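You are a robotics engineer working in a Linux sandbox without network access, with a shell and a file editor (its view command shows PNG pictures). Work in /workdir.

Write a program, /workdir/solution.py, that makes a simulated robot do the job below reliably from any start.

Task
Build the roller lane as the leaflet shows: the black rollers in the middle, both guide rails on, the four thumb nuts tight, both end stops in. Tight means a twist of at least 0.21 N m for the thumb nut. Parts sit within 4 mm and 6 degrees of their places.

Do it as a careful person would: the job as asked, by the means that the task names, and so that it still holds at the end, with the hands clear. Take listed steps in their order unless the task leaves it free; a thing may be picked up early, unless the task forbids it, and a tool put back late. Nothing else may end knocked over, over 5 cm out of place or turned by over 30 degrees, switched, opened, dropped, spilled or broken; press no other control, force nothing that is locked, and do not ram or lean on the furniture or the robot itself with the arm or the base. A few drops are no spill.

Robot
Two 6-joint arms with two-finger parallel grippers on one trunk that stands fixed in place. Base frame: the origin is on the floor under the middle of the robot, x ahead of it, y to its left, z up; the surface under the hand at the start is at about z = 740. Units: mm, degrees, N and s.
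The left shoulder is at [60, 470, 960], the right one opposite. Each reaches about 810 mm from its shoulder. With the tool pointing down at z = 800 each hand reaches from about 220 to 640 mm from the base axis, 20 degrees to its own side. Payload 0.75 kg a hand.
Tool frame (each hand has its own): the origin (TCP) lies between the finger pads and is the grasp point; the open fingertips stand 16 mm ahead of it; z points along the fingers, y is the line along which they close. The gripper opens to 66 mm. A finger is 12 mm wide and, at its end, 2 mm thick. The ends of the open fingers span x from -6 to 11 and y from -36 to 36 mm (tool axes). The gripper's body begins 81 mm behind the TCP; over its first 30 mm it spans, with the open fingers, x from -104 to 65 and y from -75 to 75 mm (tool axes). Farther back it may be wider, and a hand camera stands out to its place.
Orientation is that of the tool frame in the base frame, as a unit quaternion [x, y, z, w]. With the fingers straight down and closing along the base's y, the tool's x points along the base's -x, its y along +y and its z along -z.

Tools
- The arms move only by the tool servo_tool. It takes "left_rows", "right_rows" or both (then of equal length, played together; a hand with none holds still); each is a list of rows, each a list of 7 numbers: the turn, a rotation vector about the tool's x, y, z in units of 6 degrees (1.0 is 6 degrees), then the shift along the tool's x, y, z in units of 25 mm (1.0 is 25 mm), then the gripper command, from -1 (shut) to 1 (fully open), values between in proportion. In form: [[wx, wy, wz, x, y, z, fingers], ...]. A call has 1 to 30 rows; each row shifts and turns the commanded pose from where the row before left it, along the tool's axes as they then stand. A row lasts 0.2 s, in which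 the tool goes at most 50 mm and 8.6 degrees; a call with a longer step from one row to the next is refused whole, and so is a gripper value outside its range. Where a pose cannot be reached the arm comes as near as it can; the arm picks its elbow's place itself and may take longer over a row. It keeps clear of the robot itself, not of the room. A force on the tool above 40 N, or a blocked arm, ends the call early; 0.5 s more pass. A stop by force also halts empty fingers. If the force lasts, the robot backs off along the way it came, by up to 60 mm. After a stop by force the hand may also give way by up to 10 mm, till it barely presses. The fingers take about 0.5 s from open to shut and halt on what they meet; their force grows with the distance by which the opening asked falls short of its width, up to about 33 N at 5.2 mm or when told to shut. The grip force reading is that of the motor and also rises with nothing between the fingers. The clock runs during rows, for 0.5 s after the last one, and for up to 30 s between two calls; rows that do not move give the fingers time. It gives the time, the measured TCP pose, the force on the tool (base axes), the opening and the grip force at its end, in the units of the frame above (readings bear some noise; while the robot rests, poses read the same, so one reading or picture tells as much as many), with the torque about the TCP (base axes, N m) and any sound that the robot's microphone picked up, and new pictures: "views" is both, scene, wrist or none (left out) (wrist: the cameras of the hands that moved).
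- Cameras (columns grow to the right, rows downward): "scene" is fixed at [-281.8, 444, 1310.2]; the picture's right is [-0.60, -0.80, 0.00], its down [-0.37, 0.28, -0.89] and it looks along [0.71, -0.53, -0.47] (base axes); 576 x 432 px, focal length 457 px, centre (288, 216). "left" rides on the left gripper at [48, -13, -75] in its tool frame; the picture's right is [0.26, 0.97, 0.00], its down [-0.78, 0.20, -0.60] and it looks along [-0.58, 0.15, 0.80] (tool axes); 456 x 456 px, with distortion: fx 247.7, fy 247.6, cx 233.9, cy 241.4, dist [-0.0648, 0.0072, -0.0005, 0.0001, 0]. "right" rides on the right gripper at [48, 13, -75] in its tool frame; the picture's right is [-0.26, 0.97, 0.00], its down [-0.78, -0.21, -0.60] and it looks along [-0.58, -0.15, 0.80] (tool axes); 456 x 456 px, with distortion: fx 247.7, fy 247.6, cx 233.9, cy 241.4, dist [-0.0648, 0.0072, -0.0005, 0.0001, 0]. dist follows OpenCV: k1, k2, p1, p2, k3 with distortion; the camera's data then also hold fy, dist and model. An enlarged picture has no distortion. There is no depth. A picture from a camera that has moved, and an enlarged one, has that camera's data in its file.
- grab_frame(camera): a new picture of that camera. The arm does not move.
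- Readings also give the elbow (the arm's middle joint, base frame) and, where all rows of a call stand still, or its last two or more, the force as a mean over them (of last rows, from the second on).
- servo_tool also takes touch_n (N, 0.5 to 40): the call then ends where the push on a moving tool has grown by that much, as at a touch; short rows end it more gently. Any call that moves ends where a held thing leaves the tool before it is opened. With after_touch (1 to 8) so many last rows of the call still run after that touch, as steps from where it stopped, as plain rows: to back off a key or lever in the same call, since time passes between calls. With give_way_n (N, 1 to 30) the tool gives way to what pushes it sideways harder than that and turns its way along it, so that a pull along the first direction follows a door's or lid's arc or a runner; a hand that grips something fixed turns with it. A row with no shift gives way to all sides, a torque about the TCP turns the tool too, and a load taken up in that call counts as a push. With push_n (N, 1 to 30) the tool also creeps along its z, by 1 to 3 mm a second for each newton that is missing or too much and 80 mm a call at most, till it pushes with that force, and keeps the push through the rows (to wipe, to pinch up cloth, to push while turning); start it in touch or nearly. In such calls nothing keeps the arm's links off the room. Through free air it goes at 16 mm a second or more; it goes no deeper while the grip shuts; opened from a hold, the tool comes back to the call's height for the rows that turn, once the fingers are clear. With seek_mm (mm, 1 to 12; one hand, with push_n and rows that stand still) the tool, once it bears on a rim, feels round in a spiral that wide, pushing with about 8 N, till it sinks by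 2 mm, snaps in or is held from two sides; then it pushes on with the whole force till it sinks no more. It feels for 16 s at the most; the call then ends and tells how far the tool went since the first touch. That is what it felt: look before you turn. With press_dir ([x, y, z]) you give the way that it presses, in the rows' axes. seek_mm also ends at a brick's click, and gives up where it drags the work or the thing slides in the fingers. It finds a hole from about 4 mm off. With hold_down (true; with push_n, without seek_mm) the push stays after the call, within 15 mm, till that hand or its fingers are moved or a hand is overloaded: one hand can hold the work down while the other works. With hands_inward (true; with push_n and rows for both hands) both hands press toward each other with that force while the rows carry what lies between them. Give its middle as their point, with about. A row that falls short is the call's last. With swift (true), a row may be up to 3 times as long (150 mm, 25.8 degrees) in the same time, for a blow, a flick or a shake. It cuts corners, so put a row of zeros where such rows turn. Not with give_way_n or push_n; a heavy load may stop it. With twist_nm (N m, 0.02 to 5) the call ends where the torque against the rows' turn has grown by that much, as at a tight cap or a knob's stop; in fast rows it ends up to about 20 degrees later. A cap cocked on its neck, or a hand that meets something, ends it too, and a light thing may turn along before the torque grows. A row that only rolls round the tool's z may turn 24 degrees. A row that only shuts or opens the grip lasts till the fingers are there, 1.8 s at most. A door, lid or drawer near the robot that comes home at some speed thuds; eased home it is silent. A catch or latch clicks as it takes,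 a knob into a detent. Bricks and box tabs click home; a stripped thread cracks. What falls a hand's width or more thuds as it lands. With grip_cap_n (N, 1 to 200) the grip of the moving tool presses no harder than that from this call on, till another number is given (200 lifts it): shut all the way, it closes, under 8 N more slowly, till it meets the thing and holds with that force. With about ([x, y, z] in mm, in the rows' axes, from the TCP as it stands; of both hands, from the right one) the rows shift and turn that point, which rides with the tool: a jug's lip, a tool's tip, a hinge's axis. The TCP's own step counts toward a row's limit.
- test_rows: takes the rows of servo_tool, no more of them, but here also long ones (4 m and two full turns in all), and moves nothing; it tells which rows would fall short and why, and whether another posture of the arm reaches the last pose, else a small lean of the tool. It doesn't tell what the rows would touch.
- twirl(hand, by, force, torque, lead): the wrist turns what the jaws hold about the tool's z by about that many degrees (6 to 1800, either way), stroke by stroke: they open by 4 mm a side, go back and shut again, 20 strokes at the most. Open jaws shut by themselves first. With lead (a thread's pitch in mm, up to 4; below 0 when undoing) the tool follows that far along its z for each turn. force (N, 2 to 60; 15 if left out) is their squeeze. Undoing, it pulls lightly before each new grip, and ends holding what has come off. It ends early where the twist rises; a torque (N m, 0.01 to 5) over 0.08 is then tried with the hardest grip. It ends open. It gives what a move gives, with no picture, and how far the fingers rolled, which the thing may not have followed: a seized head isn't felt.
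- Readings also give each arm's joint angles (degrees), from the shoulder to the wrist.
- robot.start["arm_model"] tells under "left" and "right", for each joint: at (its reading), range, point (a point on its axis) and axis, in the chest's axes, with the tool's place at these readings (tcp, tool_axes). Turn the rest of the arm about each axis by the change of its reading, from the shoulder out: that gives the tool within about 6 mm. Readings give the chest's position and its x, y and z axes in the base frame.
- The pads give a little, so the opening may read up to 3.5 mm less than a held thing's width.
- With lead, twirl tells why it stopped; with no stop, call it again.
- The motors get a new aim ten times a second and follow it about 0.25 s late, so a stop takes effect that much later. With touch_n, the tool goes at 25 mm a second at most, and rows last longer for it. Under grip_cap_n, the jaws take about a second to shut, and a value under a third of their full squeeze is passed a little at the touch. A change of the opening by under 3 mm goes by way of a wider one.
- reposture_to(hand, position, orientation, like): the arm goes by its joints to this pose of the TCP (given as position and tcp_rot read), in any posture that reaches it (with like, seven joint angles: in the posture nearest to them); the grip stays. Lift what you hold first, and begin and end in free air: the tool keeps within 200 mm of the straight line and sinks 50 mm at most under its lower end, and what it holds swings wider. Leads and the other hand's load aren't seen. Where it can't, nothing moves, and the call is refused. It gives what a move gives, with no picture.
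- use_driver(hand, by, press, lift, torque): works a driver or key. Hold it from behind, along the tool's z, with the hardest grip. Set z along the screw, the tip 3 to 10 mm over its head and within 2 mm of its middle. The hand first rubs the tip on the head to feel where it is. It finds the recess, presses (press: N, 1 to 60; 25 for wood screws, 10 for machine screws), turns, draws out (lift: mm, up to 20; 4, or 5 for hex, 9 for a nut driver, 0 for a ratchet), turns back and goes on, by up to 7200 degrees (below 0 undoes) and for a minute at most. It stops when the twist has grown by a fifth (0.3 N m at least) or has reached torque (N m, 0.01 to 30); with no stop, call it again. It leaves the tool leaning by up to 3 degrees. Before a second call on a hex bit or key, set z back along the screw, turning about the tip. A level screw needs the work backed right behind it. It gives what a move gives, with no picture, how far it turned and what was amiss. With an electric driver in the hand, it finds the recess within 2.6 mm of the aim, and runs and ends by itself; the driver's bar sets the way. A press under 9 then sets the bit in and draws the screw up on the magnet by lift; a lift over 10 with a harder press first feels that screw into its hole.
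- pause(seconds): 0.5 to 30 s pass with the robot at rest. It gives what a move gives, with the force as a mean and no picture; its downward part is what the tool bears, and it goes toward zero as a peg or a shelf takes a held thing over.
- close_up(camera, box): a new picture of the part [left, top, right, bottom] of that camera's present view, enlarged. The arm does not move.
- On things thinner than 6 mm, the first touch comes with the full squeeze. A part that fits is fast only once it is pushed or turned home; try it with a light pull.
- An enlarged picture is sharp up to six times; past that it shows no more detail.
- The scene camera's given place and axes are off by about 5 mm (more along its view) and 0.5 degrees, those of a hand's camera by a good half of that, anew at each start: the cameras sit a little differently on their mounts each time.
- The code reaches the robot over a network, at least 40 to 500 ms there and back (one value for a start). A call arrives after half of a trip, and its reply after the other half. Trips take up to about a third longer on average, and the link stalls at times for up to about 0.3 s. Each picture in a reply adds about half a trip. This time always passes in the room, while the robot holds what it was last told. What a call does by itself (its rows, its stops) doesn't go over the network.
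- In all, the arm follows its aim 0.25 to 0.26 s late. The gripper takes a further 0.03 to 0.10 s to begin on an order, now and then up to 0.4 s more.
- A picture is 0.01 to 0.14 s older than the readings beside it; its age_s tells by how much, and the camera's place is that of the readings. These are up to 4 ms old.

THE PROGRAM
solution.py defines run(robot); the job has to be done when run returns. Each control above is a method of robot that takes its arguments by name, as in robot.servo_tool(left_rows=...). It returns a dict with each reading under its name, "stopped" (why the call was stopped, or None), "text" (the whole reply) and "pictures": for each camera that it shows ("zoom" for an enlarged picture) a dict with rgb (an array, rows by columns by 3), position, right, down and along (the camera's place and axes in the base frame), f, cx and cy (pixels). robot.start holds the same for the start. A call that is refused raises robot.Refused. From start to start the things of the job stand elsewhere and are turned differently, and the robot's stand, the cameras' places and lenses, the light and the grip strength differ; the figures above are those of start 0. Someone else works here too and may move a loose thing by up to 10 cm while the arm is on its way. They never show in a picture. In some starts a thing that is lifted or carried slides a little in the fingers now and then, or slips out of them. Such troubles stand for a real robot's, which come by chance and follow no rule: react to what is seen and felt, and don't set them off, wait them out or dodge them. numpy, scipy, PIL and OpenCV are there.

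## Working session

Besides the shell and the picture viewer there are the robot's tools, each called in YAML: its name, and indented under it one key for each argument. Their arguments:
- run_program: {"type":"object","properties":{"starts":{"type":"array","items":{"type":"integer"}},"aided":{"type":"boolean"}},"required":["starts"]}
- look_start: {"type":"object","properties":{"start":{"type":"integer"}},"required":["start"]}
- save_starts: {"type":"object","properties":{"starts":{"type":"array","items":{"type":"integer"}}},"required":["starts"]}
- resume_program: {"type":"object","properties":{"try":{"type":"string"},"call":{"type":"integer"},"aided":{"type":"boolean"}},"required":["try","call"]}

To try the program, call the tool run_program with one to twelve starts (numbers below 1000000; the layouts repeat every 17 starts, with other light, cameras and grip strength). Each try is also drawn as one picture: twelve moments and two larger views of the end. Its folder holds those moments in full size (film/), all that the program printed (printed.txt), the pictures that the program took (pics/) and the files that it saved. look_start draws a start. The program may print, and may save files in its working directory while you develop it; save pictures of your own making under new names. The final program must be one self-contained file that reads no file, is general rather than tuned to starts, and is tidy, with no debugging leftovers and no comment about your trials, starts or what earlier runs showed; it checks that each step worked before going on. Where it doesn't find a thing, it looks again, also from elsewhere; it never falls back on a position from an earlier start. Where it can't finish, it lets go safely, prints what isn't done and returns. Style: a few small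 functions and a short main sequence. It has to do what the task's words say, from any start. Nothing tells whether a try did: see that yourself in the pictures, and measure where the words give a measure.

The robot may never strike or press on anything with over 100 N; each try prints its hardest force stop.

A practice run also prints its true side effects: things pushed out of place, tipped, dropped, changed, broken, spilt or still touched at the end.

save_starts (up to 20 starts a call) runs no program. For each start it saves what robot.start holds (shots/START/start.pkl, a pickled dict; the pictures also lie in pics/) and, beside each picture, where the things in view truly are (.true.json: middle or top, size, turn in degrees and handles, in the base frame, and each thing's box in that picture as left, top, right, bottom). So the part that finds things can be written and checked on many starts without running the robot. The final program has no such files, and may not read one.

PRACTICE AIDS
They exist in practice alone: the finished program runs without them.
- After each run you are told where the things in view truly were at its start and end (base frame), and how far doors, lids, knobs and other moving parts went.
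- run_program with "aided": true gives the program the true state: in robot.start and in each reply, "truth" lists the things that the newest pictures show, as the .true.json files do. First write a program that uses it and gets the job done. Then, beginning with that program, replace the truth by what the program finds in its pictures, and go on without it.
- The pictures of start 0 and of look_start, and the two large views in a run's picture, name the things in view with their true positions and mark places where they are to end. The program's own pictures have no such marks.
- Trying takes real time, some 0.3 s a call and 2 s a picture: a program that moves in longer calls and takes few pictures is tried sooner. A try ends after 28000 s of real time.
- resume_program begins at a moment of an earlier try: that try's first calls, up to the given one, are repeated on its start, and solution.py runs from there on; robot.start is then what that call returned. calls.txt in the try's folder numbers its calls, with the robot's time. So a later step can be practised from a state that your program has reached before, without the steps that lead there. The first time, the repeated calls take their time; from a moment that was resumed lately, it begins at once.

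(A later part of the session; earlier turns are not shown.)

run_program:
  starts: [700,701,702,703,704,705,706,707,708,709,710,711]
  aided: false

```text
start 700: the program ran to its end; ended at 1939 s after 1038 calls; force stops 0; side effects: none; picture: runs/049_start700/film.png
truly, at the start (base frame, mm): short steel roller middle [428.0, 285.0, 771.0], turned -180.0 degrees; short rubber roller middle [584.0, 285.0, 771.0], turned -180.0 degrees; short rubber roller middle [662.0, 285.0, 771.0], turned -180.0 degrees; short steel roller middle [506.0, 285.0, 771.0], turned -180.0 degrees; guide rail middle [375.0, -9.0, 758.0], turned -88.0 degrees; guide rail middle [438.0, -40.0, 758.0], turned -90.0 degrees; end stop middle [602.0, -390.0, 786.0], turned 0.0 degrees; end stop middle [658.0, -390.0, 786.0], turned 0.0 degrees; thumb nut middle [427.0, -429.0, 750.0], turned 72.0 degrees; thumb nut middle [387.0, -487.0, 749.0], turned 6.0 degrees; thumb nut middle [367.0, -393.0, 749.0], turned 129.0 degrees; thumb nut middle [371.0, -229.0, 749.0], turned -173.0 degrees
truly, at the end (base frame, mm): short steel roller middle [594.0, 62.0, 794.0], turned -90.0 degrees; short rubber roller middle [596.0, -87.0, 794.0], turned 90.0 degrees; short rubber roller middle [596.0, -12.0, 794.0], turned -90.0 degrees; short steel roller middle [594.0, -162.0, 794.0], turned 90.0 degrees; guide rail middle [684.0, -50.0, 818.0], turned -90.0 degrees; guide rail middle [504.0, -51.0, 818.0], turned -90.0 degrees; end stop middle [595.0, 140.0, 794.0], turned 90.0 degrees; end stop middle [596.0, -240.0, 794.0], turned -90.0 degrees; thumb nut middle [505.0, 100.0, 813.0], turned 18.0 degrees; thumb nut middle [505.0, -200.0, 813.0], turned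 -72.0 degrees; thumb nut middle [685.0, 100.0, 813.0], turned 61.0 degrees; thumb nut middle [685.0, -200.0, 813.0], turned 33.0 degrees
The roller lane is built.

start 701: the program ran to its end; ended at 1924 s after 1048 calls; force stops 0; side effects: none; picture: runs/049_start701/film.png
truly, at the start (base frame, mm): short steel roller middle [378.0, 285.0, 771.0], turned 180.0 degrees; short rubber roller middle [534.0, 285.0, 771.0], turned 180.0 degrees; short rubber roller middle [612.0, 285.0, 771.0], turned 180.0 degrees; short steel roller middle [456.0, 285.0, 771.0], turned 180.0 degrees; guide rail middle [324.0, -13.0, 758.0], turned -86.0 degrees; guide rail middle [402.0, -10.0, 758.0], turned -89.0 degrees; end stop middle [552.0, -390.0, 786.0], turned 0.0 degrees; end stop middle [608.0, -390.0, 786.0], turned 0.0 degrees; thumb nut middle [346.0, -221.0, 749.0], turned 175.0 degrees; thumb nut middle [445.0, -506.0, 749.0], turned -55.0 degrees; thumb nut middle [309.0, -378.0, 749.0], turned 74.0 degrees; thumb nut middle [415.0, -353.0, 755.0], turned 119.0 degrees
truly, at the end (base frame, mm): short steel roller middle [547.0, 62.0, 794.0], turned -90.0 degrees; short rubber roller middle [544.0, -88.0, 794.0], turned 90.0 degrees; short rubber roller middle [545.0, -13.0, 794.0], turned -90.0 degrees; short steel roller middle [544.0, -163.0, 794.0], turned 90.0 degrees; guide rail middle [634.0, -51.0, 818.0], turned -90.0 degrees; guide rail middle [456.0, -51.0, 818.0], turned -90.0 degrees; end stop middle [546.0, 139.0, 794.0], turned 90.0 degrees; end stop middle [545.0, -240.0, 794.0], turned 90.0 degrees; thumb nut middle [455.0, -200.0, 813.0], turned -151.0 degrees; thumb nut middle [635.0, -200.0, 813.0],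 turned 42.0 degrees; thumb nut middle [455.0, 100.0, 813.0], turned 162.0 degrees; thumb nut middle [635.0, 100.0, 813.0], turned -1.0 degrees
Trying again: the right arm was stopped on its way
The roller lane is built.

start 702: the program ran to its end; ended at 1912 s after 1025 calls; force stops 0; side effects: none; picture: runs/049_start702/film.png
truly, at the start (base frame, mm): short steel roller middle [328.0, 235.0, 771.0], turned -180.0 degrees; short rubber roller middle [484.0, 235.0, 771.0], turned -180.0 degrees; short rubber roller middle [562.0, 235.0, 771.0], turned -180.0 degrees; short steel roller middle [406.0, 235.0, 771.0], turned -180.0 degrees; guide rail middle [281.0, -141.0, 758.0], turned -86.0 degrees; guide rail middle [355.0, -110.0, 758.0], turned -93.0 degrees; end stop middle [502.0, -440.0, 786.0], turned 0.0 degrees; end stop middle [558.0, -440.0, 786.0], turned 0.0 degrees; thumb nut middle [378.0, -323.0, 749.0], turned -118.0 degrees; thumb nut middle [266.0, -349.0, 749.0], turned -108.0 degrees; thumb nut middle [381.0, -422.0, 755.0], turned 160.0 degrees; thumb nut middle [354.0, -515.0, 749.0], turned 23.0 degrees; leaflet middle [735.0, -223.0, 873.0], turned -97.0 degrees
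truly, at the end (base frame, mm): short steel roller middle [495.0, 12.0, 794.0], turned -90.0 degrees; short rubber roller middle [495.0, -138.0, 794.0], turned -90.0 degrees; short rubber roller middle [496.0, -62.0, 794.0], turned -90.0 degrees; short steel roller middle [495.0, -213.0, 794.0], turned -90.0 degrees; guide rail middle [585.0, -101.0, 818.0], turned 90.0 degrees; guide rail middle [406.0, -99.0, 818.0], turned -90.0 degrees; end stop middle [496.0, 89.0, 794.0], turned 90.0 degrees; end stop middle [496.0, -290.0, 794.0], turned -90.0 degrees; thumb nut middle [405.0, 50.0, 813.0], turned 143.0 degrees; thumb nut middle [405.0, -250.0, 813.0], turned 84.0 degrees; thumb nut middle [585.0, -250.0, 813.0], turned -102.0 degrees; thumb nut middle [585.0, 50.0, 813.0], turned -71.0 degrees
Trying again: the steel is not seen in the fingers
Trying again: the right arm was stopped on its way
The roller lane is built.

start 703: the program ran to its end; ended at 1788 s after 926 calls; force stops 1, the hardest at 43 N; side effects: none; picture: runs/049_start703/film.png
truly, at the start (base frame, mm): short steel roller middle [328.0, 385.0, 771.0], turned -180.0 degrees; short rubber roller middle [484.0, 385.0, 771.0], turned -180.0 degrees; short rubber roller middle [562.0, 385.0, 771.0], turned -180.0 degrees; short steel roller middle [406.0, 385.0, 771.0], turned -180.0 degrees; guide rail middle [284.0, 92.0, 758.0], turned 97.0 degrees; guide rail middle [350.0, 75.0, 758.0], turned -91.0 degrees; end stop middle [502.0, -290.0, 786.0], turned 0.0 degrees; end stop middle [558.0, -290.0, 786.0], turned 0.0 degrees; thumb nut middle [296.0, -297.0, 750.0], turned 84.0 degrees; thumb nut middle [321.0, -148.0, 749.0], turned 40.0 degrees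; thumb nut middle [273.0, -223.0, 749.0], turned 177.0 degrees; thumb nut middle [379.0, -387.0, 749.0], turned -133.0 degrees
truly, at the end (base frame, mm): short steel roller middle [495.0, -63.0, 794.0], turned -90.0 degrees; short rubber roller middle [494.0, 12.0, 794.0], turned -90.0 degrees; short rubber roller middle [494.0, 87.0, 794.0], turned 90.0 degrees; short steel roller middle [495.0, 163.0, 794.0], turned -90.0 degrees; guide rail middle [584.0, 51.0, 818.0], turned -90.0 degrees; guide rail middle [404.0, 49.0, 818.0], turned -90.0 degrees; end stop middle [494.0, 240.0, 794.0], turned 90.0 degrees; end stop middle [496.0, -139.0, 794.0], turned -90.0 degrees; thumb nut middle [405.0, 200.0, 813.0], turned -38.0 degrees; thumb nut middle [585.0, 200.0, 813.0], turned 90.0 degrees; thumb nut middle [405.0, -100.0, 813.0], turned 141.0 degrees; thumb nut middle [585.0, -100.0, 813.0], turned 121.0 degrees
The roller lane is built.

start 704: the program ran to its end; ended at 1862 s after 958 calls; force stops 0; side effects: none; picture: runs/049_start704/film.png
truly, at the start (base frame, mm): short steel roller middle [328.0, 335.0, 771.0], turned -180.0 degrees; short rubber roller middle [484.0, 335.0, 771.0], turned -180.0 degrees; short rubber roller middle [562.0, 335.0, 771.0], turned -180.0 degrees; short steel roller middle [406.0, 335.0, 771.0], turned -180.0 degrees; guide rail middle [282.0, 40.0, 758.0], turned -87.0 degrees; guide rail middle [336.0, -3.0, 758.0], turned -92.0 degrees; end stop middle [502.0, -340.0, 786.0], turned 0.0 degrees; end stop middle [558.0, -340.0, 786.0], turned 0.0 degrees; thumb nut middle [348.0, -497.0, 749.0], turned -81.0 degrees; thumb nut middle [273.0, -188.0, 749.0], turned 113.0 degrees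; thumb nut middle [273.0, -367.0, 749.0], turned -3.0 degrees; thumb nut middle [270.0, -285.0, 749.0], turned -51.0 degrees
truly, at the end (base frame, mm): short steel roller middle [496.0, 112.0, 794.0], turned 90.0 degrees; short rubber roller middle [496.0, -37.0, 794.0], turned -90.0 degrees; short rubber roller middle [494.0, 38.0, 794.0], turned -90.0 degrees; short steel roller middle [494.0, -112.0, 794.0], turned -90.0 degrees; guide rail middle [406.0, -1.0, 818.0], turned 90.0 degrees; guide rail middle [586.0, 1.0, 818.0], turned -90.0 degrees; end stop middle [494.0, 189.0, 794.0], turned 90.0 degrees; end stop middle [495.0, -190.0, 794.0], turned -90.0 degrees; thumb nut middle [585.0, 150.0, 813.0], turned -168.0 degrees; thumb nut middle [405.0, -150.0, 813.0], turned 33.0 degrees; thumb nut middle [405.0, 150.0, 813.0], turned -97.0 degrees; thumb nut middle [585.0, -150.0, 813.0], turned 129.0 degrees
The roller lane is built.

start 705: the program ran to its end; ended at 2315 s after 1136 calls; force stops 0; side effects: none; picture: runs/049_start705/film.png
truly, at the start (base frame, mm): short steel roller middle [378.0, 335.0, 771.0], turned 180.0 degrees; short rubber roller middle [534.0, 335.0, 771.0], turned 180.0 degrees; short rubber roller middle [612.0, 335.0, 771.0], turned 180.0 degrees; short steel roller middle [456.0, 335.0, 771.0], turned 180.0 degrees; guide rail middle [324.0, -85.0, 758.0], turned 95.0 degrees; guide rail middle [387.0, -27.0, 758.0], turned -90.0 degrees; end stop middle [552.0, -340.0, 786.0], turned 0.0 degrees; end stop middle [608.0, -340.0, 786.0], turned 0.0 degrees; thumb nut middle [461.0, -490.0, 749.0], turned 139.0 degrees; thumb nut middle [415.0, -322.0, 755.0], turned 114.0 degrees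; thumb nut middle [489.0, -427.0, 749.0], turned 82.0 degrees; thumb nut middle [514.0, -203.0, 749.0], turned 3.0 degrees
truly, at the end (base frame, mm): short steel roller middle [547.0, 112.0, 794.0], turned 90.0 degrees; short rubber roller middle [543.0, -37.0, 794.0], turned -90.0 degrees; short rubber roller middle [545.0, 38.0, 794.0], turned -90.0 degrees; short steel roller middle [545.0, -112.0, 794.0], turned -90.0 degrees; guide rail middle [456.0, 0.0, 818.0], turned 90.0 degrees; guide rail middle [635.0, -1.0, 818.0], turned -90.0 degrees; end stop middle [545.0, 189.0, 794.0], turned 90.0 degrees; end stop middle [545.0, -190.0, 794.0], turned -90.0 degrees; thumb nut middle [635.0, 150.0, 813.0], turned -97.0 degrees; thumb nut middle [455.0, -150.0, 813.0], turned 143.0 degrees; thumb nut middle [635.0, -150.0, 813.0], turned -19.0 degrees; thumb nut middle [455.0, 150.0, 813.0], turned -36.0 degrees
Trying again: things are not where they were
The roller lane is built.

start 706: the program ran to its end; ended at 1884 s after 968 calls; force stops 0; side effects: none; picture: runs/049_start706/film.png
truly, at the start (base frame, mm): short steel roller middle [328.0, 285.0, 771.0], turned -180.0 degrees; short rubber roller middle [484.0, 285.0, 771.0], turned -180.0 degrees; short rubber roller middle [562.0, 285.0, 771.0], turned -180.0 degrees; short steel roller middle [406.0, 285.0, 771.0], turned -180.0 degrees; guide rail middle [279.0, 3.0, 758.0], turned -86.0 degrees; guide rail middle [337.0, -10.0, 758.0], turned -93.0 degrees; end stop middle [502.0, -390.0, 786.0], turned 0.0 degrees; end stop middle [558.0, -390.0, 786.0], turned 0.0 degrees; thumb nut middle [346.0, -328.0, 756.0], turned -37.0 degrees; thumb nut middle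 [308.0, -244.0, 749.0], turned -171.0 degrees; thumb nut middle [268.0, -366.0, 749.0], turned 80.0 degrees; thumb nut middle [261.0, -310.0, 749.0], turned -4.0 degrees
truly, at the end (base frame, mm): short steel roller middle [494.0, 63.0, 794.0], turned 90.0 degrees; short rubber roller middle [496.0, -88.0, 794.0], turned -90.0 degrees; short rubber roller middle [496.0, -12.0, 794.0], turned -90.0 degrees; short steel roller middle [495.0, -162.0, 794.0], turned -90.0 degrees; guide rail middle [405.0, -49.0, 818.0], turned -90.0 degrees; guide rail middle [585.0, -49.0, 818.0], turned -90.0 degrees; end stop middle [496.0, 139.0, 794.0], turned 90.0 degrees; end stop middle [496.0, -240.0, 794.0], turned -90.0 degrees; thumb nut middle [405.0, -200.0, 813.0], turned -77.0 degrees; thumb nut middle [585.0, -200.0, 813.0], turned 40.0 degrees; thumb nut middle [585.0, 100.0, 813.0], turned 145.0 degrees; thumb nut middle [405.0, 100.0, 813.0], turned -111.0 degrees
Trying again: the steel does not go in
The roller lane is built.

start 707: the program ran to its end; ended at 1904 s after 1040 calls; force stops 0; side effects: none; picture: runs/049_start707/film.png
truly, at the start (base frame, mm): short steel roller middle [378.0, 385.0, 771.0], turned -180.0 degrees; short rubber roller middle [534.0, 385.0, 771.0], turned -180.0 degrees; short rubber roller middle [612.0, 385.0, 771.0], turned -180.0 degrees; short steel roller middle [456.0, 385.0, 771.0], turned -180.0 degrees; guide rail middle [321.0, 41.0, 758.0], turned -88.0 degrees; guide rail middle [394.0, 84.0, 758.0], turned -93.0 degrees; end stop middle [552.0, -290.0, 786.0], turned 0.0 degrees; end stop middle [608.0, -290.0, 786.0], turned 0.0 degrees; thumb nut middle [360.0, -178.0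, 749.0], turned 56.0 degrees; thumb nut middle [355.0, -385.0, 749.0], turned -168.0 degrees; thumb nut middle [411.0, -371.0, 749.0], turned -97.0 degrees; thumb nut middle [572.0, 55.0, 749.0], turned 23.0 degrees
truly, at the end (base frame, mm): short steel roller middle [545.0, -63.0, 794.0], turned -90.0 degrees; short rubber roller middle [545.0, 12.0, 794.0], turned -90.0 degrees; short rubber roller middle [546.0, 87.0, 794.0], turned -90.0 degrees; short steel roller middle [545.0, 163.0, 794.0], turned -90.0 degrees; guide rail middle [635.0, 49.0, 818.0], turned -90.0 degrees; guide rail middle [455.0, 50.0, 818.0], turned 90.0 degrees; end stop middle [546.0, 239.0, 794.0], turned 90.0 degrees; end stop middle [545.0, -139.0, 794.0], turned -90.0 degrees; thumb nut middle [635.0, -100.0, 813.0], turned -99.0 degrees; thumb nut middle [455.0, 200.0, 813.0], turned -174.0 degrees; thumb nut middle [455.0, -100.0, 813.0], turned 175.0 degrees; thumb nut middle [635.0, 200.0, 813.0], turned 37.0 degrees
Trying again: things are not where they were
The roller lane is built.

start 708: the program ran to its end; ended at 2025 s after 994 calls; force stops 0; side effects: none; picture: runs/049_start708/film.png
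truly, at the start (base frame, mm): short steel roller middle [328.0, 285.0, 771.0], turned -180.0 degrees; short rubber roller middle [484.0, 285.0, 771.0], turned -180.0 degrees; short rubber roller middle [562.0, 285.0, 771.0], turned -180.0 degrees; short steel roller middle [406.0, 285.0, 771.0], turned -180.0 degrees; guide rail middle [278.0, -35.0, 758.0], turned -92.0 degrees; guide rail middle [341.0, -44.0, 758.0], turned -87.0 degrees; end stop middle [502.0, -390.0, 786.0], turned 0.0 degrees; end stop middle [558.0, -390.0, 786.0], turned 0.0 degrees; thumb nut middle [381.0, -522.0, 749.0], turned -143.0 degrees; thumb nut middle [362.0, -358.0, 755.0], turned -4.0 degrees; thumb nut middle [277.0, -366.0, 749.0], turned -161.0 degrees; thumb nut middle [295.0, -253.0, 749.0], turned -42.0 degrees
truly, at the end (base frame, mm): short steel roller middle [496.0, 62.0, 794.0], turned 90.0 degrees; short rubber roller middle [496.0, -87.0, 794.0], turned -90.0 degrees; short rubber roller middle [495.0, -12.0, 794.0], turned -90.0 degrees; short steel roller middle [495.0, -162.0, 794.0], turned -90.0 degrees; guide rail middle [405.0, -49.0, 818.0], turned -90.0 degrees; guide rail middle [584.0, -49.0, 818.0], turned -90.0 degrees; end stop middle [496.0, 140.0, 794.0], turned 90.0 degrees; end stop middle [496.0, -240.0, 794.0], turned -90.0 degrees; thumb nut middle [405.0, 100.0, 813.0], turned -163.0 degrees; thumb nut middle [405.0, -200.0, 813.0], turned -33.0 degrees; thumb nut middle [585.0, -200.0, 813.0], turned 34.0 degrees; thumb nut middle [585.0, 100.0, 813.0], turned 11.0 degrees
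Trying again: things are not where they were
The roller lane is built.

start 709: the program ran to its end; ended at 534 s after 349 calls; force stops 0; side effects: none; picture: runs/049_start709/film.png
truly, at the start (base frame, mm): short steel roller middle [278.0, 335.0, 771.0], turned -180.0 degrees; short rubber roller middle [434.0, 335.0, 771.0], turned -180.0 degrees; short rubber roller middle [512.0, 335.0, 771.0], turned -180.0 degrees; short steel roller middle [356.0, 335.0, 771.0], turned -180.0 degrees; guide rail middle [236.0, 5.0, 758.0], turned -86.0 degrees; guide rail middle [298.0, 39.0, 758.0], turned -90.0 degrees; end stop middle [452.0, -340.0, 786.0], turned 0.0 degrees; end stop middle [508.0, -340.0, 786.0], turned 0.0 degrees; thumb nut middle [281.0, -201.0, 749.0], turned 89.0 degrees; thumb nut middle [461.0, -27.0, 749.0], turned -153.0 degrees; thumb nut middle [346.0, -435.0, 749.0], turned -132.0 degrees; thumb nut middle [398.0, -210.0, 749.0], turned 89.0 degrees; leaflet middle [716.0, -118.0, 873.0], turned -99.0 degrees
truly, at the end (base frame, mm): short steel roller middle [444.0, -112.0, 794.0], turned -90.0 degrees; short rubber roller middle [446.0, -38.0, 794.0], turned -90.0 degrees; short rubber roller middle [446.0, 38.0, 794.0], turned -90.0 degrees; short steel roller middle [444.0, 112.0, 794.0], turned 90.0 degrees; guide rail middle [534.0, 1.0, 818.0], turned -90.0 degrees; guide rail middle [291.0, -10.0, 758.0], turned -90.0 degrees; end stop middle [452.0, -340.0, 786.0], turned 0.0 degrees; end stop middle [508.0, -340.0, 786.0], turned 0.0 degrees; thumb nut middle [281.0, -201.0, 749.0], turned 89.0 degrees; thumb nut middle [445.0, -468.0, 749.0], turned -108.0 degrees; thumb nut middle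 [346.0, -435.0, 749.0], turned -132.0 degrees; thumb nut middle [279.0, -468.0, 749.0], turned 41.0 degrees
Trying again: the left hand was stopped
Trying again: no hand can bring a part to the place of the near guide rail
Trying again: no hand can bring a part to the place of the near guide rail
Trying again: no hand can bring a part to the place of the near guide rail
Trying again: no hand can bring a part to the place of the near guide rail
Trying again: no hand can bring a part to the place of the near guide rail
Trying again: no hand can bring a part to the place of the near guide rail
Trying again: no hand can bring a part to the place of the near guide rail
Trying again: no hand can bring a part to the place of the near guide rail
Stopped: no hand can bring a part to the place of the near guide rail
Not done: near guide rail, far right thumb nut, near right thumb nut, far left thumb nut, near left thumb nut, left end stop, right end stop

start 710: the program ran to its end; ended at 1945 s after 1082 calls; force stops 0; side effects: none; picture: runs/049_start710/film.png
truly, at the start (base frame, mm): short steel roller middle [428.0, 385.0, 771.0], turned -180.0 degrees; short rubber roller middle [584.0, 385.0, 771.0], turned -180.0 degrees; short rubber roller middle [662.0, 385.0, 771.0], turned -180.0 degrees; short steel roller middle [506.0, 385.0, 771.0], turned -180.0 degrees; guide rail middle [380.0, 90.0, 758.0], turned -80.0 degrees; guide rail middle [463.0, 103.0, 758.0], turned 89.0 degrees; end stop middle [602.0, -290.0, 786.0], turned 0.0 degrees; end stop middle [658.0, -290.0, 786.0], turned 0.0 degrees; thumb nut middle [412.0, -405.0, 749.0], turned -35.0 degrees; thumb nut middle [448.0, -164.0, 749.0], turned -17.0 degrees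; thumb nut middle [386.0, -158.0, 749.0], turned 87.0 degrees; thumb nut middle [594.0, 69.0, 749.0], turned 63.0 degrees
truly, at the end (base frame, mm): short steel roller middle [594.0, -62.0, 794.0], turned 90.0 degrees; short rubber roller middle [597.0, 12.0, 794.0], turned -90.0 degrees; short rubber roller middle [595.0, 87.0, 794.0], turned -90.0 degrees; short steel roller middle [595.0, 162.0, 794.0], turned -90.0 degrees; guide rail middle [684.0, 50.0, 818.0], turned -90.0 degrees; guide rail middle [505.0, 49.0, 818.0], turned 90.0 degrees; end stop middle [597.0, 239.0, 794.0], turned 90.0 degrees; end stop middle [596.0, -139.0, 794.0], turned -90.0 degrees; thumb nut middle [505.0, -100.0, 813.0], turned -38.0 degrees; thumb nut middle [505.0, 200.0, 813.0], turned -72.0 degrees; thumb nut middle [685.0, -100.0, 813.0], turned -63.0 degrees; thumb nut middle [685.0, 200.0, 813.0], turned 60.0 degrees
The roller lane is built.

start 711: the program ran to its end; ended at 1758 s after 942 calls; force stops 0; side effects: none; picture: runs/049_start711/film.png
truly, at the start (base frame, mm): short steel roller middle [278.0, 435.0, 771.0], turned 180.0 degrees; short rubber roller middle [434.0, 435.0, 771.0], turned 180.0 degrees; short rubber roller middle [512.0, 435.0, 771.0], turned 180.0 degrees; short steel roller middle [356.0, 435.0, 771.0], turned 180.0 degrees; guide rail middle [222.0, -4.0, 758.0], turned -93.0 degrees; guide rail middle [301.0, 115.0, 758.0], turned 94.0 degrees; end stop middle [452.0, -240.0, 786.0], turned 0.0 degrees; end stop middle [508.0, -240.0, 786.0], turned 0.0 degrees; thumb nut middle [331.0, -221.0, 755.0], turned -85.0 degrees; thumb nut middle [319.0, -312.0, 749.0], turned 33.0 degrees; thumb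 nut middle [297.0, -102.0, 749.0], turned 50.0 degrees; thumb nut middle [209.0, -223.0, 749.0], turned 37.0 degrees; leaflet middle [739.0, 176.0, 873.0], turned -101.0 degrees
truly, at the end (base frame, mm): short steel roller middle [444.0, 213.0, 794.0], turned -90.0 degrees; short rubber roller middle [445.0, 62.0, 794.0], turned 90.0 degrees; short rubber roller middle [445.0, 137.0, 794.0], turned 90.0 degrees; short steel roller middle [445.0, -13.0, 794.0], turned -90.0 degrees; guide rail middle [355.0, 100.0, 818.0], turned -90.0 degrees; guide rail middle [535.0, 100.0, 818.0], turned 90.0 degrees; end stop middle [445.0, 290.0, 794.0], turned -90.0 degrees; end stop middle [445.0, -90.0, 794.0], turned -90.0 degrees; thumb nut middle [535.0, -50.0, 813.0], turned -52.0 degrees; thumb nut middle [355.0, -50.0, 813.0], turned -54.0 degrees; thumb nut middle [535.0, 250.0, 813.0], turned 101.0 degrees; thumb nut middle [355.0, 250.0, 813.0], turned 43.0 degrees
The roller lane is built.
```

```bash
cd /workdir; cat runs/049_start709/printed.txt; grep -n "reposture_to" runs/049_start709/calls.txt | tail -40; cat dev/around.py
```

```text
Trying again: the left hand was stopped
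Trying again: no hand can bring a part to the place of the near guide rail
Trying again: no hand can bring a part to the place of the near guide rail
Trying again: no hand can bring a part to the place of the near guide rail
Trying again: no hand can bring a part to the place of the near guide rail
Trying again: no hand can bring a part to the place of the near guide rail
Trying again: no hand can bring a part to the place of the near guide rail
Trying again: no hand can bring a part to the place of the near guide rail
Trying again: no hand can bring a part to the place of the near guide rail
Stopped: no hand can bring a part to the place of the near guide rail
Not done: near guide rail, far right thumb nut, near right thumb nut, far left thumb nut, near left thumb nut, left end stop, right end stop
1:1 2.4 s reposture_to
4:4 7.2 s reposture_to
104:104 151.7 s reposture_to
147:147 207.4 s reposture_to
233:233 326.8 s reposture_to
245:245 343.2 s reposture_to
246:246 344.1 s reposture_to
# pictures before and after a call of a run:  around.py RUN call before after
import sys,glob,os
from PIL import Image,ImageDraw
def strip(run,call,nb,na):
    L=[l.split() for l in open(f'/workdir/runs/{run}/calls.txt')]
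    shots=[l for l in L if l[3] in('grab_frame','close_up')]
    fs=sorted((f for f in glob.glob(f'/workdir/runs/{run}/pics/*.png') if not os.path.basename(f).startswith('000_')),key=lambda f:int(os.path.basename(f).split('_')[0]))
    assert len(fs)==len(shots),(len(fs),len(shots))
    k=sum(int(l[0])<call for l in shots); out=[]
    for f,l in list(zip(fs,shots))[max(k-nb,0):k+na]:
        i=Image.open(f).convert('RGB').resize((330,300)); ImageDraw.Draw(i).text((4,4),f'{run[-3:]} call {l[0]} {l[1]}s {os.path.basename(f)}',fill=(255,0,255)); out.append(i)
    return out
rows=[strip(a.split(':')[0],*map(int,a.split(':')[1:])) for a in sys.argv[1:]]
m=Image.new('RGB',(330*max(map(len,rows)),300*len(rows)))
for r,row in enumerate(rows):
    for c,i in enumerate(row): m.paste(i,(330*c,300*r))
m.save('/tmp/m.png')
```

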